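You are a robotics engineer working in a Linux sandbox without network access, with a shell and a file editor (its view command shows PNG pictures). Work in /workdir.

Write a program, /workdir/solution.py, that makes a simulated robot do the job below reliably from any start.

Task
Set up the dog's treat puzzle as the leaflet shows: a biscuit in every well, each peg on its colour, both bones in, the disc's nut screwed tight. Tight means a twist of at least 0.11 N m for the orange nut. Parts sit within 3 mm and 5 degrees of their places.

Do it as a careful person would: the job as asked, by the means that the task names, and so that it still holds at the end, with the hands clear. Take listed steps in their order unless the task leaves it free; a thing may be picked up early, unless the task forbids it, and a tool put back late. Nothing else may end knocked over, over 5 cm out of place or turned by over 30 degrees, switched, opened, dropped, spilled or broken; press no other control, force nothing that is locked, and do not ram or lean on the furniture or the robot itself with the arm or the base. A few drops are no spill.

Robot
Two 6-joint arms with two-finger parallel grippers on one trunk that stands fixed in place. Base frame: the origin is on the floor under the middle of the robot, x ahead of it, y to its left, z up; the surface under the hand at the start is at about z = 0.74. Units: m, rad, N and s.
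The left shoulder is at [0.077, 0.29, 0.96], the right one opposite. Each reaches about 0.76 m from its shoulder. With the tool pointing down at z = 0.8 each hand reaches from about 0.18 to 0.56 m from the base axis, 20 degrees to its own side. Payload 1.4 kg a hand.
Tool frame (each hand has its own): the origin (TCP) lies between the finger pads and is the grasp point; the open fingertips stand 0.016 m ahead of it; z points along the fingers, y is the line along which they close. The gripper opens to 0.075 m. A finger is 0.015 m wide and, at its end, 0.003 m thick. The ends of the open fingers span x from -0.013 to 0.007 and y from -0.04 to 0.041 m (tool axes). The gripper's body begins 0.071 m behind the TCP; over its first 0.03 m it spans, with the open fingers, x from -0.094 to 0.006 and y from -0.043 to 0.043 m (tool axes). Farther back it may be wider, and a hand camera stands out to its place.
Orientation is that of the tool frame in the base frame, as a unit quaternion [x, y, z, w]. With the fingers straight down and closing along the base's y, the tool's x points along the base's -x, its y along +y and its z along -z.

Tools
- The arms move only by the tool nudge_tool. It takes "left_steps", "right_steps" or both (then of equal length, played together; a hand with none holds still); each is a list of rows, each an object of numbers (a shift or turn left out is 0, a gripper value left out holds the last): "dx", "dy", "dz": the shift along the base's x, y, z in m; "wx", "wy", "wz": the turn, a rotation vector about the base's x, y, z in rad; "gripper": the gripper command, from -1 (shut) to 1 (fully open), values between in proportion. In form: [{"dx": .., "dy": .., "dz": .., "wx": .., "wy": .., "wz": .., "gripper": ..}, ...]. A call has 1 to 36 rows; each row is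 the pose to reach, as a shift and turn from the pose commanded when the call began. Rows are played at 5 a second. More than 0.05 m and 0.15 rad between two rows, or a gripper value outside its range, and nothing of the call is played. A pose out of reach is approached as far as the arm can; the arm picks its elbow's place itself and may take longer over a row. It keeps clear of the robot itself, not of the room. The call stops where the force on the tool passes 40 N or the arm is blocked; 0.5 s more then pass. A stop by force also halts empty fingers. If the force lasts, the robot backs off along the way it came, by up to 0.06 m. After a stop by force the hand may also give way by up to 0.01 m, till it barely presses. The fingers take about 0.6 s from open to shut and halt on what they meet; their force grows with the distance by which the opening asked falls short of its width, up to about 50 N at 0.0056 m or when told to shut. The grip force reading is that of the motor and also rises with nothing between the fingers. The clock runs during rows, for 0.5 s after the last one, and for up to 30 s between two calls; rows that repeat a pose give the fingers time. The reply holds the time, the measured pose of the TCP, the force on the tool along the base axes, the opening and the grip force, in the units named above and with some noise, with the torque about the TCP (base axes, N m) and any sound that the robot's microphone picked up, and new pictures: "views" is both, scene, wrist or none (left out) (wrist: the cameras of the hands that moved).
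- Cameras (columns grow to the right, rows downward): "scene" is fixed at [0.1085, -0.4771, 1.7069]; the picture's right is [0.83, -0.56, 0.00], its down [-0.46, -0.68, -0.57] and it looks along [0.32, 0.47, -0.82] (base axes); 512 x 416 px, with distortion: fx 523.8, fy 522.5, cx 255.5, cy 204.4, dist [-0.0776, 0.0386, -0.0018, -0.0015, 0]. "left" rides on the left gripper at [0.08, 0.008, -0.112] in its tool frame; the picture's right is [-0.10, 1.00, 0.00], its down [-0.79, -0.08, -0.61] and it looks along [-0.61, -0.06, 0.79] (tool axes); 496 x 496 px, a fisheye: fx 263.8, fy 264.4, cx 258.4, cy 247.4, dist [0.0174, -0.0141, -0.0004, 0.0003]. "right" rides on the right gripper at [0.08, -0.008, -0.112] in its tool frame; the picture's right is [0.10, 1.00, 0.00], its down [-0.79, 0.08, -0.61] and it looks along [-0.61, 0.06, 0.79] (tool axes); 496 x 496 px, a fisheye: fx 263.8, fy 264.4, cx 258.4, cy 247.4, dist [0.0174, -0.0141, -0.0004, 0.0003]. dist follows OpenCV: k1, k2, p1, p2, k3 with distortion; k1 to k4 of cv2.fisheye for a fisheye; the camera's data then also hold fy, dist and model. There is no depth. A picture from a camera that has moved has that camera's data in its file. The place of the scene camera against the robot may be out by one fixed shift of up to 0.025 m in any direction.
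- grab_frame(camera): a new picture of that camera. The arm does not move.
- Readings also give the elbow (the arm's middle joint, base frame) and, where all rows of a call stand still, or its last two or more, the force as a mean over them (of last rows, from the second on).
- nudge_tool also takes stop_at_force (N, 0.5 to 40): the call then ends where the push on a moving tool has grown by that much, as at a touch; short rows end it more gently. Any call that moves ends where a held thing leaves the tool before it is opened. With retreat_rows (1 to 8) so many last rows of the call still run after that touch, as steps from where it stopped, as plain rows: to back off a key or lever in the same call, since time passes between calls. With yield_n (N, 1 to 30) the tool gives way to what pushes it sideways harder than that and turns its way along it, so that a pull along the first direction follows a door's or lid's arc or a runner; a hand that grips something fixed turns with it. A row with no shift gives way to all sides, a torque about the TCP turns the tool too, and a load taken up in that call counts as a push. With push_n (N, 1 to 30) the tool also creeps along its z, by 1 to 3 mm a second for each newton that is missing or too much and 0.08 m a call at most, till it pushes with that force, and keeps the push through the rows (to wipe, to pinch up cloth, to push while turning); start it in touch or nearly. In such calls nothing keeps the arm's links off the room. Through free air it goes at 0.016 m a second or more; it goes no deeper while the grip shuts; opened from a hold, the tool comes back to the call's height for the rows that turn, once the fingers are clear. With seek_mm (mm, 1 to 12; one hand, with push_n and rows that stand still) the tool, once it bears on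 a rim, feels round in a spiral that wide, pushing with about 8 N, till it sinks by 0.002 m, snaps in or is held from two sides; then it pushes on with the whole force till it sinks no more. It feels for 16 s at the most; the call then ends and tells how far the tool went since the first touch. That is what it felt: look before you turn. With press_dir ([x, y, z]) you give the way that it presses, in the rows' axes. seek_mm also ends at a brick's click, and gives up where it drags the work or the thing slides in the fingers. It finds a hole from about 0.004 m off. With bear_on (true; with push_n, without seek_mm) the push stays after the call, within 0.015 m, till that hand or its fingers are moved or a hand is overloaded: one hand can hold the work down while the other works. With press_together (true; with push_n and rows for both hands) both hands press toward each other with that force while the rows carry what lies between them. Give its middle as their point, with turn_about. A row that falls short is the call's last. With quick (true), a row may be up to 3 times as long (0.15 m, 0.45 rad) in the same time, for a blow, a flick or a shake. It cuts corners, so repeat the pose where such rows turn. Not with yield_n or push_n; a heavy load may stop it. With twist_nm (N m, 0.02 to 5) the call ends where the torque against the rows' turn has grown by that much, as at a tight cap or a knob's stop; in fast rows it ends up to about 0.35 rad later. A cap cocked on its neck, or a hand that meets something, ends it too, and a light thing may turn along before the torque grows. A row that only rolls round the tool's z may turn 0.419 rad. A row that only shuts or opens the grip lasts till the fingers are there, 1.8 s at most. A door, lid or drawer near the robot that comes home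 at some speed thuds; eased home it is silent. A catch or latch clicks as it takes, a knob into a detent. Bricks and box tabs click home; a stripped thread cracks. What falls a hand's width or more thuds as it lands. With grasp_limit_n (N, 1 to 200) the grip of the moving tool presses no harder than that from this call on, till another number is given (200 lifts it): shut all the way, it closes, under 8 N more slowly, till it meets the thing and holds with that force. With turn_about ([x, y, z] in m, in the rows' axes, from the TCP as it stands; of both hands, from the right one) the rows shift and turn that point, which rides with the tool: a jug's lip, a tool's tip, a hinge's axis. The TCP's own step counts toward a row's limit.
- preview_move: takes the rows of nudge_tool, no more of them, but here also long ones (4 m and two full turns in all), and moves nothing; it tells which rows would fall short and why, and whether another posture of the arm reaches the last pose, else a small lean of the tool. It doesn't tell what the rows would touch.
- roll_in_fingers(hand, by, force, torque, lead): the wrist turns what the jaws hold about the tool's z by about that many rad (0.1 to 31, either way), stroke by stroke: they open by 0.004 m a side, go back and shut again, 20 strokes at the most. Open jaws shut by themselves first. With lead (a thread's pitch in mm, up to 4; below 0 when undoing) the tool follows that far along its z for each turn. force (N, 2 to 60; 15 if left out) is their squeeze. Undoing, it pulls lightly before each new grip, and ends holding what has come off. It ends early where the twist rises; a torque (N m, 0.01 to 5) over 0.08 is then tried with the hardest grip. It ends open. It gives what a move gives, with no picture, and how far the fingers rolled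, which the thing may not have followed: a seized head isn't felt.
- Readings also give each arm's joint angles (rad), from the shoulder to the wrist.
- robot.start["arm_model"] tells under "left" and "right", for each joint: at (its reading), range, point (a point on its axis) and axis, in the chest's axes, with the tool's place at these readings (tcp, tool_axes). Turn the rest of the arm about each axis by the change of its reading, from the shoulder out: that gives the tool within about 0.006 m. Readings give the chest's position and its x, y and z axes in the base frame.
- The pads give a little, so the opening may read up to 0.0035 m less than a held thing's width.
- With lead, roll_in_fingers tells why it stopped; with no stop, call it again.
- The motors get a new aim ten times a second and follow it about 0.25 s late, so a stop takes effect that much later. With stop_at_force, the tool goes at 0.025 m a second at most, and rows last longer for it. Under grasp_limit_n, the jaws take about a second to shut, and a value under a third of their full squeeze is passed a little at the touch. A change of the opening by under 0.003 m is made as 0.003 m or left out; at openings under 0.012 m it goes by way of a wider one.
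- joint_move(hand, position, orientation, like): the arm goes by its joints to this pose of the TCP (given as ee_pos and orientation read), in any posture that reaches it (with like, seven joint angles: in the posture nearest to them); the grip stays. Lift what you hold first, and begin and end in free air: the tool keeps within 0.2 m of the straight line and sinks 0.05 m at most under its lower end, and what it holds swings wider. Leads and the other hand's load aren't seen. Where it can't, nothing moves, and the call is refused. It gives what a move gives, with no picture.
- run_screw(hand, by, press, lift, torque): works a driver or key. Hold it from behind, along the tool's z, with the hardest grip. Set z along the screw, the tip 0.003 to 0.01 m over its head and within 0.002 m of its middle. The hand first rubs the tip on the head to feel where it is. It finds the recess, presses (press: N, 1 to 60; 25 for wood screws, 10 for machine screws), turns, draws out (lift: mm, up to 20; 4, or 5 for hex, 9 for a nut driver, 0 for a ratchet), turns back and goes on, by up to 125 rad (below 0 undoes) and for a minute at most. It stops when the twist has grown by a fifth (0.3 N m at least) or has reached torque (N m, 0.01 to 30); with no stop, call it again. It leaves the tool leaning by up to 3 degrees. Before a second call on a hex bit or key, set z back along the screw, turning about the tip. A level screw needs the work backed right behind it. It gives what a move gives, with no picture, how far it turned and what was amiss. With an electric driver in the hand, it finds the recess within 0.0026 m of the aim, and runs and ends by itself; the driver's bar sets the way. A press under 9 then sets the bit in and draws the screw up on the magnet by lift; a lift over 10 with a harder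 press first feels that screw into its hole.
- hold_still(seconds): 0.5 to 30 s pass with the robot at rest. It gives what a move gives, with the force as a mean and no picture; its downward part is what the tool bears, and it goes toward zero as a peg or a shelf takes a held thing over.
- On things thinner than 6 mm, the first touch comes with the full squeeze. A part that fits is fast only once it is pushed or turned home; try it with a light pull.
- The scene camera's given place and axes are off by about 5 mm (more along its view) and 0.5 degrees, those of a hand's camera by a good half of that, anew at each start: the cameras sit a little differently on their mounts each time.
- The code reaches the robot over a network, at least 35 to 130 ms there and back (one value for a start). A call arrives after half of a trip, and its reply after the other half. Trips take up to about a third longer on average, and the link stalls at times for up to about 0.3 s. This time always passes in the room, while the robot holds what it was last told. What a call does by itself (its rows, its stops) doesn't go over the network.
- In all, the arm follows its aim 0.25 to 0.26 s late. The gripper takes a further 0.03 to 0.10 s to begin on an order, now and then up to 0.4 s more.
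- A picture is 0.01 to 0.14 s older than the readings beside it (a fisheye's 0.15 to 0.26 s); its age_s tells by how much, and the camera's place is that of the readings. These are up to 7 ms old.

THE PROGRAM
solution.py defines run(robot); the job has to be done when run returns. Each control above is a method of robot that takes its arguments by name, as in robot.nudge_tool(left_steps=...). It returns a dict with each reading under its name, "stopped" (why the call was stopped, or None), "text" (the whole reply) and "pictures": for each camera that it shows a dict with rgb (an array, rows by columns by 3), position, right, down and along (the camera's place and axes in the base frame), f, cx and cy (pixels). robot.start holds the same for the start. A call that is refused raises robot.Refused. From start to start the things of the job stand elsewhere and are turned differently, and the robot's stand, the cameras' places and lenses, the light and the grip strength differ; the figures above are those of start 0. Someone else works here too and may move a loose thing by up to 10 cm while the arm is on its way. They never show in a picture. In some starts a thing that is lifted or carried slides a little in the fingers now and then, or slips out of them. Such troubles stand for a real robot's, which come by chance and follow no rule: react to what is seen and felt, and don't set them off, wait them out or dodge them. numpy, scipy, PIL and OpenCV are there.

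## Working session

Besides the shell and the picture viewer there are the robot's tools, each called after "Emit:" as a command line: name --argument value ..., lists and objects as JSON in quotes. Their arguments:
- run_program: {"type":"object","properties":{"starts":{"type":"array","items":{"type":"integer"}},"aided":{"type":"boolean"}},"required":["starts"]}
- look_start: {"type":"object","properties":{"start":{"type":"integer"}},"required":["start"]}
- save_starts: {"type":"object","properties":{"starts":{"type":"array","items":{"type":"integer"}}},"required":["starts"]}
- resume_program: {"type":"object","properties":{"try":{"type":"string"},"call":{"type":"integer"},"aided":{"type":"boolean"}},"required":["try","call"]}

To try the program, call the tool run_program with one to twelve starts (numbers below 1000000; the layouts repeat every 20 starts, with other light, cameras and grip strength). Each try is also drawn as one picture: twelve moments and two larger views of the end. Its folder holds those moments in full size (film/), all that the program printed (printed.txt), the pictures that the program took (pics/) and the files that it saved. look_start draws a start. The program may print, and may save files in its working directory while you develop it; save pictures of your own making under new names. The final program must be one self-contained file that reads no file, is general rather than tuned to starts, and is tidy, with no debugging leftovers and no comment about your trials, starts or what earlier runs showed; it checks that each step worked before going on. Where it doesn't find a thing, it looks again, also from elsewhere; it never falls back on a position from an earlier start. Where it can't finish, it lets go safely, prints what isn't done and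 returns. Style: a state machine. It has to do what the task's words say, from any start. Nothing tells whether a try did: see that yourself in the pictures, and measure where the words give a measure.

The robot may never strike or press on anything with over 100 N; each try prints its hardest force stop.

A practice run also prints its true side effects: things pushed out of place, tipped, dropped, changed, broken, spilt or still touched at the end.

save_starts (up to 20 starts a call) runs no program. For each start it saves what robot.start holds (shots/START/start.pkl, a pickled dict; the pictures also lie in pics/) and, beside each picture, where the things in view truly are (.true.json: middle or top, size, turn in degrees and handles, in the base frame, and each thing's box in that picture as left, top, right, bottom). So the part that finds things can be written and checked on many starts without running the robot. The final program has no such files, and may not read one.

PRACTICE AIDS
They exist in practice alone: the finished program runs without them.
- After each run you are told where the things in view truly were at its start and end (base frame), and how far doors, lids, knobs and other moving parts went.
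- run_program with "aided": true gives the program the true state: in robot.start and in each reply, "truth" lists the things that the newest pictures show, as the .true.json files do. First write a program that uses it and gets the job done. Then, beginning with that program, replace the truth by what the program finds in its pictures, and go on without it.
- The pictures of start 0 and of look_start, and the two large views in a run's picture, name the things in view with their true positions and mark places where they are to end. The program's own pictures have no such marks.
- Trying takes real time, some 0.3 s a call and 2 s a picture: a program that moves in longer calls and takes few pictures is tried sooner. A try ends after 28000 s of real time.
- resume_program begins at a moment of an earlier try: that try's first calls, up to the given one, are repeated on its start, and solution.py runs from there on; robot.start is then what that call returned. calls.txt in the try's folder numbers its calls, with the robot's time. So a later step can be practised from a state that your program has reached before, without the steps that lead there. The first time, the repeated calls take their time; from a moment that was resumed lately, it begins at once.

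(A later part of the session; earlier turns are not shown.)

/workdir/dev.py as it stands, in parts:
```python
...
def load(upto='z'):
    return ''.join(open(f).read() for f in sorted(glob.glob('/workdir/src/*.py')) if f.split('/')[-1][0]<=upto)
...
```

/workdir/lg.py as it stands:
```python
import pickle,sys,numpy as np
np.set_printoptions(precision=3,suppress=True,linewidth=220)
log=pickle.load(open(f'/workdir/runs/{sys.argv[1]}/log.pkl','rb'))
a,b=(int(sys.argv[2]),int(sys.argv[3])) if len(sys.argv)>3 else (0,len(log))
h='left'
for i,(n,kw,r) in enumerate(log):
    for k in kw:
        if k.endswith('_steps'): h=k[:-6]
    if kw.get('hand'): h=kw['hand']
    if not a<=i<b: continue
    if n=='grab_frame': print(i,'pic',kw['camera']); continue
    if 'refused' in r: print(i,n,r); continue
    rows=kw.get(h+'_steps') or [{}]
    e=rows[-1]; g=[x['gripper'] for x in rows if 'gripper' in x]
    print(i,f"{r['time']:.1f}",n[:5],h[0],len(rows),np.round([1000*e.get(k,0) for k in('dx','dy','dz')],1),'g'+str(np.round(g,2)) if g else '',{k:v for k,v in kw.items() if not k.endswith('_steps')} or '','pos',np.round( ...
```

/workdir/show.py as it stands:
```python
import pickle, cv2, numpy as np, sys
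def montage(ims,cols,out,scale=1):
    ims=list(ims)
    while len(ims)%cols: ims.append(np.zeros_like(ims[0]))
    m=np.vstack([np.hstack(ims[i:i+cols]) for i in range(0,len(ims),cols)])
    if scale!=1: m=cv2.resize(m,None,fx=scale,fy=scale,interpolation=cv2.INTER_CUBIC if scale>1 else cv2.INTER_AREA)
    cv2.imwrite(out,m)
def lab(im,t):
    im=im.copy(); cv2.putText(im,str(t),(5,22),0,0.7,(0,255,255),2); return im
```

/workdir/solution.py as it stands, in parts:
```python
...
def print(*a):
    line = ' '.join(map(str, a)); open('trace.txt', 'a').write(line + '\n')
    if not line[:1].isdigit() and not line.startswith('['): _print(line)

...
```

```bash
cd /workdir; grep -h ' held ' runs/031*/trace.txt | cut -c1-60 | tr '\n' ';'; echo; awk '/state  \[\] BONES/{f=1} f' runs/031_start25/trace.txt | grep -v -e settle -e width -e fits | cut -c1-130 | head -90
```

```text
653 held nut [] 0.19 0.27;655 held nut [] 0.28 0.27;693 held nut [] 0.24 0.25;695 held nut [] 0.24 0.25;697 held nut [] 0.29 0.25;631 held nut [] 0.21 0.25;633 held nut [] 0.42 0.25;Setback at each peg on its colour: stopped in row 5 (left ha;637 held nut [] 0.33 0.25;635 held nut [] 0.31 0.25;623 held nut [] 0.35 0.26;593 held nut [] 0.33 0.25;642 held nut [] 0.31 0.26;
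788 state  [] BONES
788 plan bone [654.0, -148.5, 748.1] right [14.0, 34.0, 42.0, -15.0]
797 take bone [-2.0, -0.7, -7.5, -5.9, 8.2, -1.7] 0.95
802 take bone [0.0, 0.5, -0.7, 3.2, 0.6, 5.0] 0.93
806 load bone [6.5, 0.2, 24.6] 0.98
809 load bone [-0.4, 0.1, 42.5] 1.27
813 load bone [-0.2, 0.1, 42.6] 1.09
813 bring bone [0.6, 1.2, 3.6, 2.3, -18.9, 7.3] [ 0.8 -0.1 -3.5]
817 load bone [-0.4, 0.2, 42.8] 0.53
817 bring bone [0.9, -1.2, -0.4, 2.1, 9.0, -1.6] [ 1.4  1.  -0.3]
821 load bone [-0.7, 0.2, 42.8] 0.83
821 bring bone [1.5, -0.8, 0.5, 5.6, 13.5, -1.9] [ 1.8  0.4 -0.5]
825 load bone [-0.4, 0.1, 42.6] 0.23
825 bring bone [-0.4, -0.2, -1.1, 0.2, -4.0, -2.2] [ 2.6 -0.  -0.2]
828 load bone [-0.5, -0.1, 43.0] 0.61
828 sink bone [-4.9, -2.2, -6.6, -10.6, 0.4, -0.9] [0.5, 0.59, 3.16]
828 slide bone [-4.9, -2.2, -6.6, -10.6, 0.4, -0.9] [0. 0.] [0.5, 0.59, 3.16]
829 slide bone [-4.7, -2.0, -7.9, -24.9, 24.0, 0.0] [-4.9 -2.2] [4.8, 3.1, 1.4]
830 slide bone [-0.7, 0.5, -7.5, -23.3, 24.2, 0.4] [-9.6 -4.2] [1.6, 0.5, 1.6]
833 load bone [-0.5, -0.2, 43.4] 0.94
833 sink bone [-6.0, -1.2, -6.7, -13.6, 9.1, 2.3] [-1.69, -1.13, 2.26]
833 slide bone [-6.0, -1.2, -6.7, -13.6, 9.1, 2.3] [0. 0.] [-1.69, -1.13, 2.26]
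834 slide bone [-5.5, -0.8, -8.0, -13.7, 30.7, 6.0] [-6.  -1.2] [2.4, 1.1, 1.3]
835 slide bone [0.9, -0.6, -7.6, -11.5, 27.7, 6.5] [-11.5  -2. ] [2.1, 0.5, 1.8]
836 slide bone [0.8, -0.6, -7.5, -11.7, 28.2, 6.6] [-10.6  -2.6] [1.0, 0.1, 1.5]
840 load bone [-0.5, -0.2, 43.9] 0.6
840 sink bone [-4.1, -5.8, -6.5, -8.2, 6.6, 1.8] [-1.88, -0.78, 1.94]
840 slide bone [-4.1, -5.8, -6.5, -8.2, 6.6, 1.8] [0. 0.] [-1.88, -0.78, 1.94]
841 slide bone [-3.0, -4.5, -7.7, -18.1, 25.2, -0.1] [-4.1 -5.8] [2.3, 2.1, 1.2]
842 slide bone [-0.3, 3.0, -7.7, -15.6, 25.7, 2.0] [ -7.1 -10.3] [2.0, 1.8, 0.6]
843 slide bone [-0.1, 3.0, -7.6, -14.5, 24.5, 1.8] [-7.4 -7.3] [-1.3, 0.7, 1.4]
848 load bone [-0.1, -0.3, 44.3] 0.87
848 sink bone [-5.4, -3.3, -6.4, -14.1, -5.5, -1.8] [-1.9, -1.12, 1.43]
852 load bone [-0.3, -0.3, 44.2] 0.57
856 load bone [-0.3, -0.3, 44.2] 0.48
856 bring bone [-2.1, 0.0, -3.0, -5.9, 6.1, 2.2] [ 2.6 -0.  -1. ]
860 load bone [-0.1, -0.2, 44.3] 0.39
860 bring bone [0.3, 0.3, -0.7, 0.2, -6.9, 0.5] [ 0.7  0.  -3.7]
863 load bone [-0.1, -0.2, 44.3] 0.83
863 sink bone [-4.0, -2.5, -6.8, -8.4, 11.8, 1.7] [-0.18, -0.55, 2.91]
863 slide bone [-4.0, -2.5, -6.8, -8.4, 11.8, 1.7] [0. 0.] [-0.18, -0.55, 2.91]
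864 slide bone [-3.5, -2.0, -6.6, -11.1, 20.8, 0.8] [-4.  -2.5] [2.0, 0.8, 1.4]
865 slide bone [-1.9, -0.8, -7.3, -15.2, 31.4, 1.7] [-7.5 -4.4] [1.0, 0.8, 1.1]
866 slide bone [0.1, 0.1, -7.3, -16.5, 34.2, 1.1] [-9.4 -5.2] [1.7, 1.7, 2.1]
869 load bone [-0.1, -0.2, 44.3] 1.81
869 sink bone [-6.1, -4.0, -6.7, -12.1, 29.2, 1.5] [-1.95, -1.31, 2.69]
869 slide bone [-6.1, -4.0, -6.7, -12.1, 29.2, 1.5] [0. 0.] [-1.95, -1.31, 2.69]
870 slide bone [-3.6, -2.0, -7.6, -15.0, 36.1, 0.2] [-6.1 -4. ] [3.5, 3.0, 2.3]
871 slide bone [0.2, 0.1, -7.1, -15.0, 33.7, 1.4] [-9.7 -6. ] [1.1, 0.0, -0.2]
875 load bone [-0.1, -0.2, 44.3] 1.07
875 sink bone [-2.8, -0.4, -6.2, -0.2, 18.6, 3.7] [-2.22, -1.83, 2.97]
875 slide bone [-2.8, -0.4, -6.2, -0.2, 18.6, 3.7] [0. 0.] [-2.22, -1.83, 2.97]
876 slide bone [-2.4, -0.5, -6.5, -1.3, 20.8, 3.2] [-2.8 -0.4] [1.6, 0.8, 0.6]
877 slide bone [-2.3, -0.4, -6.3, -2.8, 25.8, 3.8] [-5.2 -0.9] [1.7, 0.6, 1.6]
878 slide bone [-2.1, -0.6, -6.7, -5.4, 31.4, 3.6] [-7.5 -1.3] [1.0, 0.8, 2.2]
883 load bone [-0.1, -0.2, 44.3] 1.38
883 sink bone [-3.6, -0.5, -6.5, 7.8, 22.8, 2.4] [-2.31, -1.68, 2.4]
887 load bone [-0.1, -0.2, 44.3] 0.78
891 load bone [-0.1, -0.2, 44.3] 0.49
891 bring bone [0.5, -1.0, 1.0, 8.3, -1.6, -5.3] [ 0.7  0.  -4.2]
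894 load bone [-0.1, -0.2, 44.3] 1.92
894 sink bone [-6.7, -6.3, -7.2, -11.8, 31.3, -8.3] [-0.24, 0.15, 2.19]
894 slide bone [-6.7, -6.3, -7.2, -11.8, 31.3, -8.3] [0. 0.] [-0.24, 0.15, 2.19]
895 slide bone [-2.2, -1.8, -6.4, -15.4, 34.1, -1.6] [-6.7 -6.3] [1.0, 1.2, 1.2]
896 slide bone [1.2, 1.0, -6.6, -13.6, 31.7, -0.7] [-8.9 -8. ] [1.0, 1.1, 1.8]
897 slide bone [2.5, 1.7, -6.2, -9.0, 24.2, -0.7] [-7.6 -7.1] [-1.5, -0.1, 0.6]
901 load bone [-0.1, -0.2, 44.3] 1.1
901 sink bone [-3.4, -0.2, -6.1, 0.3, 19.2, 5.7] [-2.16, -1.85, 3.06]
901 slide bone [-3.4, -0.2, -6.1, 0.3, 19.2, 5.7] [0. 0.] [-2.16, -1.85, 3.06]
902 slide bone [-3.1, -0.4, -6.1, 0.2, 19.5, 5.3] [-3.4 -0.2] [0.6, 1.2, 1.9]
903 slide bone [-2.7, -0.1, -6.4, -2.8, 30.8, 4.4] [-6.6 -0.6] [2.0, 1.4, 1.1]
904 slide bone [0.0, -0.2, -6.3, 0.1, 30.6, 4.3] [-9.3 -0.8] [2.1, -0.5, 2.0]
908 load bone [-0.1, -0.2, 44.3] 1.17
908 sink bone [-2.4, -0.1, -5.9, 7.1, 19.1, 9.5] [-2.32, -1.95, 2.62]
908 slide bone [-2.4, -0.1, -5.9, 7.1, 19.1, 9.5] [0. 0.] [-2.32, -1.95, 2.62]
909 slide bone [-2.9, 0.9, -6.6, 6.2, 20.1, 11.4] [-2.4 -0.1] [2.3, 0.7, -0.2]
910 slide bone [-2.4, 0.5, -6.0, 5.3, 22.0, 10.3] [-5.3  0.8] [2.6, 0.4, 1.7]
911 slide bone [-2.1, 0.9, -5.9, 3.2, 28.0, 12.9] [-7.7  1.2] [0.2, -0.4, 0.5]
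916 load bone [-0.1, -0.2, 44.3] 1.48
916 sink bone [-2.7, -0.1, -6.0, 11.9, 23.0, 5.7] [-2.66, -1.83, 2.78]
Setback at both bones in: the bone does not go in
921 load bone [-0.1, -0.2, 44.3] 0.59
927 state  [] BONES
930 sits bone [] None
933 sits bone [] None
936 sits bone [] None
939 sits bone [] None
939 plan bone [660.1, -220.4, 751.6] right [12.0, 34.0, 42.0, -12.0]
946 take bone [-0.3, 0.7, -2.9, 11.2, -0.5, 8.0] 0.92
951 load bone [6.2, 0.2, 24.4] 1.39
```

```bash
cd /workdir && cat vp.py; python3 lg.py 031_start25 802 830 | cut -c1-170; python3 vp.py 031_start25 200 3 805 808 824 827 832 920
```

```text
# vp.py run half cols call...: crops of the pictures near these calls
import sys
from show import *
from replay import *
R=Replay(sys.argv[1]); h=int(sys.argv[2]); ims=[]
for i in map(int,sys.argv[4:]):
    for j in (i-1,i,i-2,i+1,i+2,i+3):
        if j<len(R.log) and R.log[j][0]=='grab_frame':
            im=cv2.imread(list(R.log[j][2]['pictures'].values())[0]['file'])
            if h: im=im[225-h:225+h,258-h:258+h]
            ims.append(lab(cv2.resize((255*(im/255)**0.75).astype(np.uint8)[::-1,::-1],(320,320),interpolation=cv2.INTER_CUBIC),j)); break
montage(ims,int(sys.argv[3]),'tmp/a.png')
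802 1386.6 nudge r 2 [0. 0. 0.] g[-1.] {'grasp_limit_n': 20} pos [ 630.2 -148.4  765.9] F [0.0, 0.02, 0.16] Tz -0.01 w 0.0135 17.6  
803 1388.1 nudge r 5 [-0.1 -0.5 24.3]   pos [ 627.5 -149.7  781.4] F [0.5, -0.4, -1.3] Tz 0.03 w 0.0135 16.9  
804 1389.2 hold_ r 1 [0 0 0]  {'seconds': 0.5} pos [ 627.5 -149.6  781.4] F [0.46, -0.08, -0.73] Tz 0.07 w 0.0135 17.1  
805 pic right
806 1392.1 nudge r 10 [-52.8 120.   18.2]   pos [575.8 -28.1 810.3] F [-0.7, 0.2, -0.3] Tz 0.01 w 0.013 15.9  
807 1393.1 hold_ r 1 [0 0 0]  {'seconds': 0.5} pos [575.8 -28.1 810.3] F [-0.36, -0.5, -0.09] Tz 0.06 w 0.013 16.2  
808 pic right
809 1395.0 nudge r 5 [-15.9  -0.9   9.9]   pos [559.5 -31.5 812. ] F [1.9, 1.0, -1.0] Tz 0.0 w 0.013 15.7  
810 1396.5 nudge r 4 [-0.3  0.2 -9.9]   pos [560.  -29.6 808. ] F [6.0, 3.9, -0.6] Tz 0.02 w 0.013 16.6  
811 1397.5 hold_ r 1 [0 0 0]  {'seconds': 0.5} pos [559.9 -30.  807.5] F [1.58, 0.93, 0.39] Tz 0.02 w 0.013 16.6  
812 pic right
813 1399.1 nudge r 4 [ 0.1  1.4 12.9]   pos [557.6 -29.4 812.2] F [1.1, 0.2, 0.2] Tz -0.01 w 0.013 16.0  
814 1400.5 nudge r 4 [ -0.1   0.2 -10. ]   pos [559.8 -27.7 810.8] F [1.3, 0.7, 1.1] Tz -0.01 w 0.013 16.2  
815 1401.5 hold_ r 1 [0 0 0]  {'seconds': 0.5} pos [559.7 -27.7 810.8] F [0.17, -0.03, -0.34] Tz 0.0 w 0.013 16.3  
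816 pic right
817 1403.2 nudge r 4 [ 0.4 -0.9  9.5]   pos [557.6 -30.1 811.4] F [-0.2, -1.0, -0.7] Tz 0.02 w 0.013 16.0  
818 1404.5 nudge r 4 [ 0.4 -0.5 -9.9]   pos [559.5 -29.2 810. ] F [1.3, 1.2, -0.1] Tz 0.02 w 0.013 16.8  
819 1405.6 hold_ r 1 [0 0 0]  {'seconds': 0.5} pos [559.6 -29.5 810.2] F [0.57, 0.48, -0.07] Tz 0.01 w 0.013 15.7  
820 pic right
821 1407.2 nudge r 4 [ 1.  -1.2 10.5]   pos [561.  -30.2 817.8] F [-0.9, -0.4, -0.2] Tz -0.02 w 0.013 16.1  
822 1408.8 nudge r 5 [  0.5  -0.9 -10.2]   pos [562.  -30.5 811.6] F [-0.9, 0.0, -1.0] Tz -0.02 w 0.013 16.2  
823 1409.8 hold_ r 1 [0 0 0]  {'seconds': 0.5} pos [562.  -30.6 811.7] F [-1.23, -0.35, 0.17] Tz 0.02 w 0.013 16.3  
824 pic right
825 1411.9 nudge r 6 [ -0.1   0.6 -16. ]   pos [565.7 -28.3 806.4] F [-0.2, 0.2, 2.9] Tz 0.02 w 0.013 16.9  
826 1412.9 hold_ r 1 [0 0 0]  {'seconds': 0.5} pos [565.7 -28.3 806.4] F [0.5, 0.59, 3.16] Tz 0.0 w 0.013 16.5  
827 pic right
828 1414.6 nudge r 4 [-5.8 -1.8  4.8]   pos [564.8 -28.9 807.2] F [4.8, 3.1, 1.4] Tz 0.0 w 0.013 16.9  
829 1416.0 nudge r 4 [-4.7 -1.9  0.4]   pos [560.2 -30.5 806.7] F [1.6, 0.5, 1.6] Tz 0.01 w 0.013 16.5  
```

View /workdir/tmp/a.png

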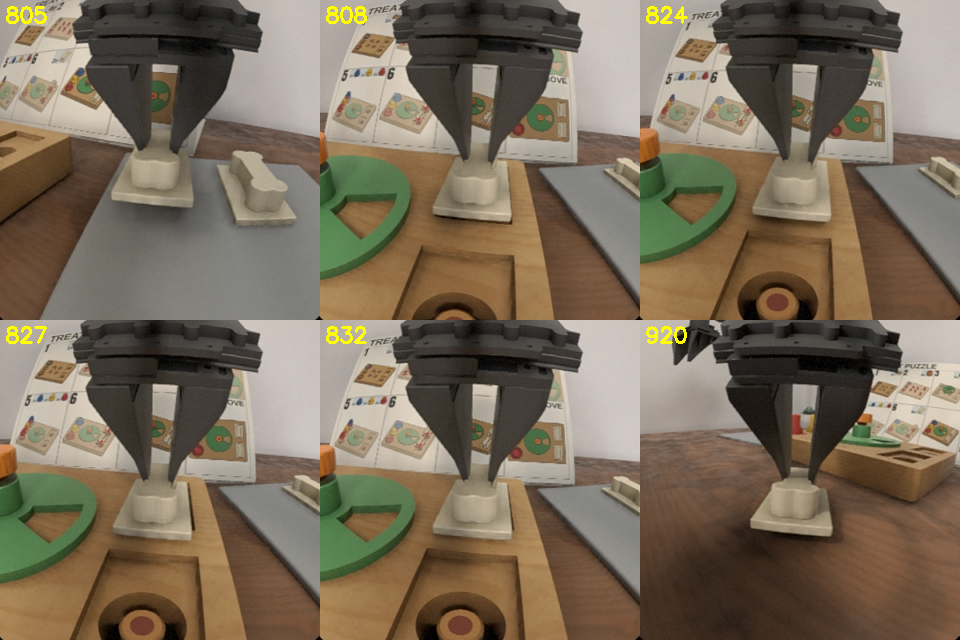

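```bash
cd /workdir && for r in runs/02[01348]_start* runs/031_start*; do echo -n "$(basename $r): "; grep -E ' plan (nut|bone|disc|[a-z]+ peg)' $r/trace.txt | sed -E 's/^[0-9]+ plan ([a-z]+)( peg)? \[([-0-9]+)\.[0-9], ([-0-9]+)\.[0-9].*/\1(\3,\4)/' | tr '\n' ' '; grep -c "not where" $r/trace.txt; done; cat tmp/state_*.py | head -0; ls tmp/state_*
```

```text
020_start1: disc(612,399) nut(680,-293) nut(367,3) blue(479,302) yellow(452,433) red(467,366) bone(637,-163) bone(661,-237) 0
020_start2: disc(612,399) nut(677,-275) nut(368,6) blue(480,302) yellow(451,433) red(466,367) bone(646,-147) bone(661,-220) 0
020_start3: disc(614,396) disc(334,148) nut(671,-280) nut(365,2) blue(485,303) yellow(455,433) yellow(454,432) red(470,366) bone(638,-150) bone(590,-25) bone(652,-227) 1
020_start4: disc(613,399) nut(670,-282) nut(363,0) blue(480,302) yellow(451,433) red(466,367) bone(648,-152) bone(655,-227) 0
020_start5: disc(613,398) disc(595,391) nut(674,-274) nut(364,-4) blue(480,302) blue(366,-0) yellow(455,434) yellow(366,-2) yellow(365,1) yellow(369,-3) yellow(363,-2) red(471,367) bone(648,-146) bone(661,-219) 1
020_start6: disc(613,399) nut(678,-279) nut(367,0) blue(479,303) yellow(452,434) yellow(451,421) red(472,351) red(367,-4) bone(654,-150) bone(591,-24) bone(663,-226) 0
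021_start7: disc(614,397) nut(678,-272) nut(369,-0) blue(480,303) yellow(453,433) red(468,367) bone(644,-143) bone(663,-216) bone(342,11) 0
021_start8: disc(611,399) nut(672,-272) nut(369,6) blue(479,303) yellow(449,433) red(465,367) bone(640,-139) bone(659,-214) bone(341,7) 0
023_start10: disc(614,398) nut(658,-321) nut(367,5) blue(480,302) yellow(454,432) red(469,367) bone(642,-185) bone(656,-265) 0
023_start11: disc(611,418) nut(674,-276) nut(370,5) blue(465,341) yellow(459,476) red(464,409) bone(644,-147) bone(657,-220) bone(661,-225) 0
023_start12: disc(616,426) nut(665,-301) nut(366,1) blue(483,329) yellow(455,458) red(471,393) bone(631,-169) bone(652,-245) 0
023_start9: disc(613,402) nut(672,-272) nut(368,5) blue(480,304) yellow(449,434) red(466,369) bone(650,-142) bone(658,-215) 0
024_start13: disc(612,413) nut(663,-300) nut(367,3) blue(481,314) yellow(449,443) red(466,378) bone(637,-164) bone(652,-242) 0
024_start14: disc(614,425) nut(668,-277) nut(366,3) blue(480,331) yellow(453,462) red(468,396) bone(651,-147) bone(657,-221) 1
024_start15: disc(621,408) nut(674,-282) nut(371,2) blue(482,319) yellow(458,449) red(471,383) bone(652,-152) bone(661,-226) 0
024_start16: disc(614,395) nut(672,-271) nut(367,-0) blue(478,302) yellow(452,433) red(467,367) bone(652,-143) bone(642,-143) bone(658,-216) 0
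028_start17: disc(615,398) nut(660,-284) nut(368,2) blue(480,302) yellow(451,432) red(467,367) bone(651,-224) bone(632,-100) 0
028_start18: disc(614,396) nut(670,-274) nut(366,0) blue(480,303) yellow(454,433) red(469,367) bone(647,-141) bone(658,-216) 0
028_start19: disc(614,399) nut(668,-275) nut(367,2) blue(479,303) yellow(453,432) red(468,367) bone(644,-142) bone(659,-215) 1
028_start20: disc(614,399) nut(670,-284) nut(366,4) blue(479,303) yellow(452,433) red(467,367) bone(636,-152) bone(655,-220) 0
028_start21: disc(613,400) nut(679,-292) nut(370,5) blue(479,303) yellow(450,432) red(466,367) red(480,263) bone(647,-154) bone(659,-237) 0
028_start22: disc(613,399) nut(673,-276) nut(366,-1) blue(479,303) yellow(450,432) red(465,367) bone(639,-146) bone(661,-220) 0
031_start23: disc(615,396) nut(666,-281) nut(368,3) blue(479,302) yellow(456,432) red(471,366) bone(641,-151) bone(653,-225) 0
031_start24: disc(614,398) nut(667,-284) nut(369,2) blue(480,302) yellow(451,432) red(466,368) bone(647,-153) bone(655,-225) 1
031_start25: disc(616,398) nut(673,-275) nut(368,3) blue(480,302) blue(482,300) yellow(455,432) red(470,366) bone(654,-148) bone(660,-220) bone(330,-4) 0
031_start26: disc(612,399) nut(674,-279) nut(369,5) blue(479,303) yellow(451,433) red(466,367) bone(641,-145) bone(660,-222) 0
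031_start27: disc(615,398) nut(677,-272) nut(369,6) blue(481,303) yellow(453,433) red(468,368) bone(649,-143) bone(660,-215) 0
031_start28: disc(612,400) nut(672,-272) nut(367,2) blue(480,303) yellow(449,433) red(465,367) bone(648,-143) bone(659,-215) 0
031_start29: disc(612,401) nut(669,-272) nut(367,-1) blue(479,304) yellow(449,434) red(465,368) bone(640,-142) bone(658,-215) 0
031_start30: disc(614,398) nut(659,-321) nut(369,4) blue(479,302) yellow(454,432) red(469,367) bone(647,-183) bone(654,-263) 0
tmp/state_024_start14_860.py
```

```bash
cd /workdir && python3 - <<'E'
import pickle,glob,collections,re
for f in sorted(glob.glob('/workdir/runs/031_start*/log.pkl')):
    log=pickle.load(open(f,'rb')); c=collections.Counter(); top=0
    for n,kw,r in log:
        for l in r.get('text','').split('\n'):
            if re.search('sound|crack|thud|click',l): c[l[:70]]+=1
        for h in ('left','right'):
            if h+'_ft_force' in r: top=max(top,sum(x*x for x in r[h+'_ft_force'])**.5)
    print(f.split('/')[-2],dict(c),round(top,1))
E
python3 mk_final.py && grep -n -i -e trace -e "start [0-9]" -e trial -e debug -e "open(" solution.py; sed -n '/what a hand can do/,/taking and giving/p' solution.py
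```

```text
031_start23 {} 9.8
031_start24 {} 10.6
031_start25 {} 9.3
031_start26 {} 9.5
031_start27 {} 9.0
031_start28 {} 10.3
031_start29 {} 10.1
031_start30 {} 10.2
1968 lines
1123:        trials = [(flat, standing, (4, 3, 2), 0.0), (flat, standing, (10, 7, 5, 3, 2), 0.0)]
1125:            trials += [(moved(flat, step), standing, (8, 5, 3, 2), 0.05) for step in (further, -further)]
1127:            trials.append((guess, spread_of(6, 6, 6, turn), (8, 6, 4, 3, 2), 0.15))
1129:        for start, spread, reaches, doubt in trials:
1142:        trials = [((0.7, 0.3, 0.7), (0.3, 0.6, 0.5), (3, 2)), ((4, 0.7, 4), (0.5, lean, 1), (12, 8, 5, 3, 2))]
1144:                            reaches, self.hidden(thing), axes) for shifts, turns, reaches in trials)
# ---------------------------------------------------------------- what a hand can do

TIP_REACH = 14.7 * MM
HOVER = 14 * MM
TRAVEL_ROOM = 24 * MM
CARRY_SPEED = 0.12
SWING = 50 * DEG
RUNNING_GRIP = 10
WINDING_GRIP = 28

# How each kind of part is held: its width there, the opening to come with, the fingertips' height on it, the force.
Hold = collections.namedtuple("Hold", "width opening height force")
HOLDS = {BISCUIT: Hold(20 * MM, 40 * MM, 8 * MM, 5), LYING_BISCUIT: Hold(20 * MM, 40 * MM, 4 * MM, 5),
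         NUT: Hold(34 * MM, 56 * MM, 10 * MM, 15), DISC: Hold(32 * MM, 56 * MM, 10 * MM, 30),
         DISC_RIM: Hold(9.4 * MM, 26 * MM, 1 * MM, 10), BONE: Hold(14.5 * MM, 42 * MM, 11 * MM, 20),
         **{peg: Hold(33.5 * MM, 56 * MM, 27 * MM, 20) for peg in PEGS.values()}}

# The hand's way of taking a thing, and the turn about the upright that it gives it.
Plan = collections.namedtuple("Plan", "cost heading tilt opening turn")

# Places over the table from which to look for the base.
OVERVIEWS = [(0.42, 0.1), (0.36, 0.0), (0.36, 0.2), (0.36, -0.1)]

# Views of the base for a hand's calibration: the tool's offset (y toward the hand's side), its turn and tilt.
CALIBRATION_VIEWS = [((-0.04, 0.04, 0.10), 0, 10), ((-0.04, 0.14, 0.10), -45, 0), ((-0.03, -0.04, 0.10), 45, 10),
                     ((-0.06, -0.03, 0.17), 10, 0), ((-0.13, 0.08, 0.08), 0, 20), ((0.0, 0.10, 0.09), -20, 0),
                     ((-0.02, 0.0, 0.08), 0, 20)]

# Views of a place: the tool's height over the base's top, its turn and tilt.
CLOSE_VIEWS = [(0.085, 0, 0), (0.13, 0, 0), (0.11, 25, 0), (0.11, -25, 0)]
SLANTING_VIEWS = [(0.08, 0, 28), (0.08, 30, 28), (0.08, -30, 28), (0.10, 0, 10)]
SEARCHING_VIEWS = [(0.12, 0, 10), (0.10, 50, 15), (0.10, -50, 15)]

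# A narrowing spiral, wide enough to overcome the joints' friction.
STIRRING = [np.array([radius * np.cos(angle), radius * np.sin(angle), 0, 0, 0, 1.5 * DEG * np.sin(1.5 * angle)])
            for radius, angle in zip(np.linspace(8 * MM, 3 * MM, 20), np.arange(20) * 45 * DEG)]


class Setback(Exception):
    """A step did not work out."""


def grip_pose(shape, frame, heading, tilt):
    """The tool's pose for holding a thing that has this pose. It leans as the thing does."""
    axes = tool_axes(heading - yaw_of(frame), tilt)
    tip = (HOLDS[shape].height + 7 * MM * np.sin(tilt)) * UP
    return frame @ pose(tip - TIP_REACH * axes[:, 2], axes)


class Worker:
    """One hand's skills."""

    def __init__(self, robot, side, scene):
        self.hand, self.scene = Hand(robot, side, scene.calibration), scene
        self.outward = 1 if side == "left" else -1

    @property
    def held(self):
        return next((thing for thing in self.scene.things if thing.carrier is self.hand), None)

    # ---- getting about

    def drawn_in(self, target):
        """The pose, brought toward the shoulder till it is in easy reach."""
        inward = unit((self.hand.shoulder - target[:3, 3]) * [1, 1, 0])
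        for distance in np.arange(0, 0.2, 0.01):
            nearer = pose(target[:3, 3] + distance * inward, target[:3, :3])
            if self.hand.reaches(nearer):
                return nearer
        raise Setback("a pose is out of reach")

    def stance(self, point, turn=0.0, tilt=0.0):
        """A pose at the point, as little tilted as the reach allows."""
        point = np.array(point)
        for tilt in np.arange(tilt, 37 * DEG, 2 * DEG):
            target = pose(point, tool_axes(self.hand.heading_to(point) + turn, tilt))
            if self.hand.reaches(target):
                return target
        return self.drawn_in(target)

    def room(self, tool):
        """How far the hand and its load would be from the table and everything on it."""
        bodies = [(hand_shape(round(self.hand.width, 2)), tool)]
        if self.held:
            bodies.append((self.held.shape, tool @ self.held.local))
        lowest = min(carried(frame, shape.points)[:, 2].min() for shape, frame in bodies)
        return min(lowest - self.scene.table - MAT_THICK * MM, *[self.scene.room(*body) for body in bodies])

    def clear_height(self, tool, height):
        while self.room(raised(tool, height - tool[2, 3])) < TRAVEL_ROOM and height < 0.95:
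            height += 4 * MM
        return height

    def travel(self, target, grip=None):
        """Goes to a pose, no higher over what lies between than is needed. A load rises late and sinks early."""
        start = self.hand.tool
        step = step_to(start, target)
        ways = [moved(start, share * step) for share in np.linspace(0, 1, int(length(step[:2]) / 0.02) + 3)]
        lowest = min(start[2, 3], target[2, 3])
        needed = [lowest, *[self.clear_height(way, lowest) for way in ways[1:-1]], lowest]
        lead = 2 if self.held else len(ways)
        heights = [min(max(needed[:k + lead + 1]), max(needed[max(k - lead, 0):])) for k in range(len(ways))]
        corners = [k for k in range(len(ways)) if k in (0, len(ways) - 1) or np.ptp(heights[k - 1:k + 2]) > 0]
        path = [self.drawn_in(raised(ways[k], heights[k] - ways[k][2, 3])) for k in corners
                if 0 < k < len(ways) - 1 or heights[k] > ways[k][2, 3] + 2 * MM]
        self.hand.go(*path, target, speed=CARRY_SPEED if self.held else 0.16, grip=grip)

    def park(self):
        self.travel(self.stance((0.30, self.outward * 0.44, 0.96)))

    # ---- looking

    def look(self, fallen=None):
        picture = self.scene.look(self.hand)
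        self.scene.take_stock(picture, fallen)
        return picture

    def views_of(self, point, views=CLOSE_VIEWS):
        """Pictures of a place, each from somewhere else, for as long as they are asked for."""
        top = np.r_[point[:2], self.scene.frame[2, 3]]
        for rise, turn, tilt in views:
            self.travel(self.stance(top + rise * UP, turn * DEG, tilt * DEG))
            yield self.scene.look(self.hand)

    def calibrate(self):
        hand, scene = self.hand, self.scene
        for x, y in OVERVIEWS:
            hand.go(self.stance((x, y, 0.95)), grip=OPEN_WIDTH)
            if scene.find_board(hand, hand.picture()):
                break
        else:
            raise Setback("the base was not found")
        for (dx, dy, dz), turn, tilt in CALIBRATION_VIEWS:
            point = scene.frame[:3, 3] + [dx, self.outward * dy - 0.02, dz]
            hand.go(self.stance(point, self.outward * turn * DEG, tilt * DEG))
            picture = scene.look(hand)
            if turn == 0:
                self.see_fingers(picture)

    def see_fingers(self, picture):
        picture = copy.copy(picture)
        picture.camera, picture.fingers = self.hand.mount, ()
        fit = Fit(picture, FINGERTIPS, np.eye(4), spread_of(3, 3, 0.5, 0.5), (8, 5, 3, 2))
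        if fit.share > 0.6:
            self.scene.calibration.see_fingers(self.hand, fit)

    def survey(self, bearing, radius, fallen=None):
        """Looks at the table in this direction from the shoulder."""
        bearing = self.outward * bearing * DEG
        x, y = self.hand.shoulder[:2] + radius * np.array([np.cos(bearing), np.sin(bearing)])
        self.travel(self.stance((x, y, 0.90), tilt=22 * DEG), grip=OPEN_WIDTH)
        return self.look(fallen)

    # ---- planning

    def grip_cost(self, thing, frame, heading, tilt, rise):
        """How awkward it is to hold the thing at this pose and to rise from there."""
        tool = grip_pose(thing.shape, frame, heading, tilt)
        bend = min(self.hand.bend_at(tool), self.hand.bend_at(raised(tool, rise)) + 0.05)
        if bend < 0.65:
            return np.inf
        return 60 * max(0.85 - bend, 0) + 0.05 * abs(wrapped(heading - self.hand.heading_to(frame[:3, 3]))) / DEG

    def taking(self, thing, heading, tilt):
        """The cost of taking a thing this way, and the opening for it, which is narrow where there is little room."""
        cost, hold = self.grip_cost(thing, thing.pose, heading, tilt, self.rise(thing)), HOLDS[thing.shape]
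        tool = raised(grip_pose(thing.shape, thing.pose, heading, tilt), self.scene.sunk(thing))
        for opening, extra in ((hold.opening, 0), (hold.width + 8 * MM, 30)) if cost < np.inf else ():
            room = self.scene.room(hand_shape(opening), tool, but=thing)
            if room > 1 * MM:
                return cost + extra + 3 * max(8 - room / MM, 0), heading, opening
        return np.inf, heading, hold.opening

    def headings(self, shape, frame):
        """A bone is held across its shaft, a lying biscuit by its ends or sides, the other parts any way round."""
        bearing = self.hand.heading_to(frame[:3, 3])
        turns = {BONE: [0], LYING_BISCUIT: [0, 90]}.get(shape)
        if turns:
            return [bearing + wrapped(yaw_of(frame) + turn * DEG - bearing, np.pi) for turn in turns]
        return bearing + np.array([0, 20, -20, 40, -40, 60, -60, 80, -80]) * DEG

    def plan(self, thing, goal, rise, swing=0.0):
        """The easiest way for this hand to bring a thing to the goal, or None."""
        heading = self.headings(BONE, goal)[0] if thing.shape is BONE else self.hand.heading_to(goal[:3, 3])
        ways, plans = self.headings(thing.shape, thing.pose), []
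        for tilt in np.arange(10, 37, 2) * DEG:
            if plans and min(plans).cost < tilt / DEG:
                break
            giving = max(self.grip_cost(thing, goal, heading + turn, tilt, rise) for turn in {swing, -swing})
            if giving < np.inf:
                taking, way, opening = min(self.taking(thing, way, tilt) for way in ways)
                if taking < np.inf:
                    plans.append(Plan(tilt / DEG + taking + giving, way, tilt, opening, heading + swing - way))
        return min(plans, default=None)

    # ---- taking and giving
```

```bash
cd /workdir && sed -i 's/\btrials\b/attempts/g' src/e_scene.py && python3 mk_final.py && cp solution.py bak/final_032.py && cp -r src bak/src_032 && md5sum solution.py && sed -n '/taking and giving/,/turning on the stud/p' solution.py | head -150
```

```text
1968 lines
698ba2737142f090251728af7a6af4e4  solution.py
    # ---- taking and giving

    def close_in(self, thing, grip, force):
        """Lowers the open fingers round a thing and shuts them. grip() gives the tool's pose for it."""
        hand, scene, hold = self.hand, self.scene, HOLDS[thing.shape]
        hand.settle(raised(grip(), self.rise(thing)), min((hand.width - hold.width) / 8, 2 * MM), 6 * MM)
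        hand.go(grip(), speed=0.06)
        for _ in range(3):
            if not scene.refit(scene.look(hand), thing):
                raise Setback(f"the {thing.shape.name} is not between the fingers")
            if hand.settle(grip(), 1.5 * MM, 2 * MM) < 6 * MM:
                break
        self.shut_on(thing, force)

    def shut_on(self, thing, force):
        self.hand.grip(0, force)
        if not self.grips(thing):
            raise Setback(f"the fingers did not close on the {thing.shape.name}")

    def grips(self, thing):
        return -4.5 * MM < self.hand.width - HOLDS[thing.shape].width < 2 * MM

    @staticmethod
    def rise(thing):
        """How far the fingers have to rise from their hold to be well over a thing."""
        return thing.shape.height - HOLDS[thing.shape].height + HOVER

    def take(self, thing, goal, plan):
        """Picks a thing up, and turns the goal's mark to the way that it will arrive."""
        hand, shape, planned, tilt = self.hand, thing.shape, thing.pose, plan.tilt
        period = {BONE: np.pi, LYING_BISCUIT: np.pi}.get(shape)

        def grip():
            nonlocal tilt
            heading = plan.heading + (wrapped(yaw_of(thing.pose) - yaw_of(planned), period) if period else 0)
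            while tilt < plan.tilt + 5 * DEG and hand.bend_at(grip_pose(shape, thing.pose, heading, tilt)) < 0.65:
                tilt += 2 * DEG
            return grip_pose(shape, thing.pose, heading, tilt)

        self.travel(raised(grip(), self.rise(thing)), grip=plan.opening)
        self.look()
        near = [other for other in self.scene.loose(shape)
                if other.shape is shape and length(step_to(planned, other.pose)[:2]) < 18 * MM]
        if not near:
            raise Setback(f"the {shape.name} is not where it was")
        thing = near[0]
        self.close_in(thing, grip, HOLDS[shape].force)
        thing.put(thing.pose, hand)
        thing.put(moved(thing.pose, np.r_[-carried(thing.local, shape.middle)[1] * hand.tool[:3, 1], 0, 0, 0]), hand)
        yaw = yaw_of(thing.pose) + plan.turn
        if shape is BONE:
            yaw -= wrapped(yaw - yaw_of(goal.pose), period)
        goal.put(level(goal.pose[:3, 3], yaw), goal.carrier)
        hand.go(raised(hand.tool, self.rise(thing)), speed=0.06)
        self.check_load()

    def check_load(self):
        """Measures how the load sits in the fingers, and the hand against the base."""
        thing, picture = self.held, self.scene.look(self.hand)
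        if not self.grips(thing):
            raise Setback(f"the {thing.shape.name} has slipped")
        self.scene.refit_load(picture, thing)

    def holding_at(self, goal, height):
        """The tool's pose that has the load this high over its goal."""
        tool = raised(goal.pose, height) @ inverse(self.held.local)
        if not self.hand.bend_at(tool):
            raise Setback(f"the {self.held.shape.name} sits awry in the fingers")
        return tool

    def height_over(self, goal):
        return step_to(goal.pose, self.held.pose)[2]

    def bring(self, goal, rim, within):
        """Brings the load to just over a rim. A miss is corrected on a new descent, where the friction is the same."""
        hand = self.hand
        for _ in range(3):
            self.travel(self.holding_at(goal, rim + HOVER))
            self.check_load()
            if length(step_to(goal.pose, self.held.pose)[:2]) < 20 * MM:
                break
        hand.go(self.holding_at(goal, rim + HOVER), speed=0.05)
        for attempt in range(4):
            hand.go(self.holding_at(goal, rim + 4 * MM), speed=0.03)
            self.check_load()
            miss = step_to(hand.tool, self.holding_at(goal, rim + 4 * MM))
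            if attempt == 3 or (length(miss[:2]) < within and length(miss[3:]) < 1.5 * DEG):
                hand.correct(0.7 * miss * [0, 0, 1, 0, 0, 0])
                return
            hand.correct(miss * (0.5 if attempt else 0.9))
            hand.go(self.holding_at(goal, rim + HOVER), speed=0.05)

    def sink(self, goal):
        """Pushes the load lightly into its seat, working it loose where it catches. Returns whether it is in."""
        hand, thing = self.hand, self.held
        for attempt in range(4):
            if attempt:
                self.work_loose(goal, stir=attempt > 1)
            height = np.inf
            while height == np.inf or 1.5 * MM < self.height_over(goal) < height - 6 * MM:
                height = self.height_over(goal)
                hand.go(self.holding_at(goal, max(height - 16 * MM, -5 * MM)), speed=0.025)
            self.scene.calibration.loosen_board()
            self.check_load()
            if self.height_over(goal) < 1.5 * MM and lean_of(thing.pose) < 3 * DEG:
                return True
        return False

    def work_loose(self, goal, stir):
        """A push on a rim bends the arm aside. This draws the load back to the middle, and may stir it there."""
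        aim, lead = self.holding_at(goal, self.height_over(goal) - 6 * MM), np.zeros(6)
        for _ in range(4):
            miss = step_to(self.held.pose, goal.pose)[:2]
            if length(miss) < 1 * MM:
                break
            lead[:2] = np.clip(lead[:2] + miss, -12 * MM, 12 * MM)
            self.hand.go(moved(aim, lead), speed=0.03)
        if stir:
            self.hand.go(*[moved(aim, lead + step) for step in STIRRING], moved(aim, lead), speed=0.035)

    def release(self, goal, opening=None):
        """Takes the push off, lets go and rises."""
        hand, thing = self.hand, self.held
        if opening is None:
            hand.go(raised(hand.tool, 1 * MM), speed=0.03)
        hand.grip(opening or HOLDS[thing.shape].opening)
        thing.put(goal.pose, goal.carrier)
        hand.go(self.drawn_in(raised(hand.tool, self.rise(thing) + HOVER)), speed=0.06)

    def lift_off(self):
        """Raises the load till it is clear of the stud or the ground."""
        foot = self.held.pose[:3, 3]
        over_stud = length((foot - self.scene.frame[:3, 3])[:2]) < self.held.shape.radius
        height = max(self.scene.ground(foot)[0] + STUD_HEIGHT * MM * over_stud + HOVER - foot[2], 0)
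        self.hand.go(self.drawn_in(raised(self.hand.tool, height)), speed=0.04)

    def facing(self, spot):
        """The spot's mark, turned so that the hand comes to it straight from the shoulder."""
        turn = self.hand.heading_to(spot.middle) - heading_of(self.hand.tool)
        spot.put(level(spot.pose[:3, 3], yaw_of(self.held.pose) + turn), None)
        return spot

    def set_down(self, spot):
        self.travel(self.holding_at(spot, HOVER))
        self.check_load()
        self.hand.go(self.holding_at(spot, -7 * MM), speed=0.025)
        self.release(spot)
        self.look()

    def drop_in(self, goal, rim):
```

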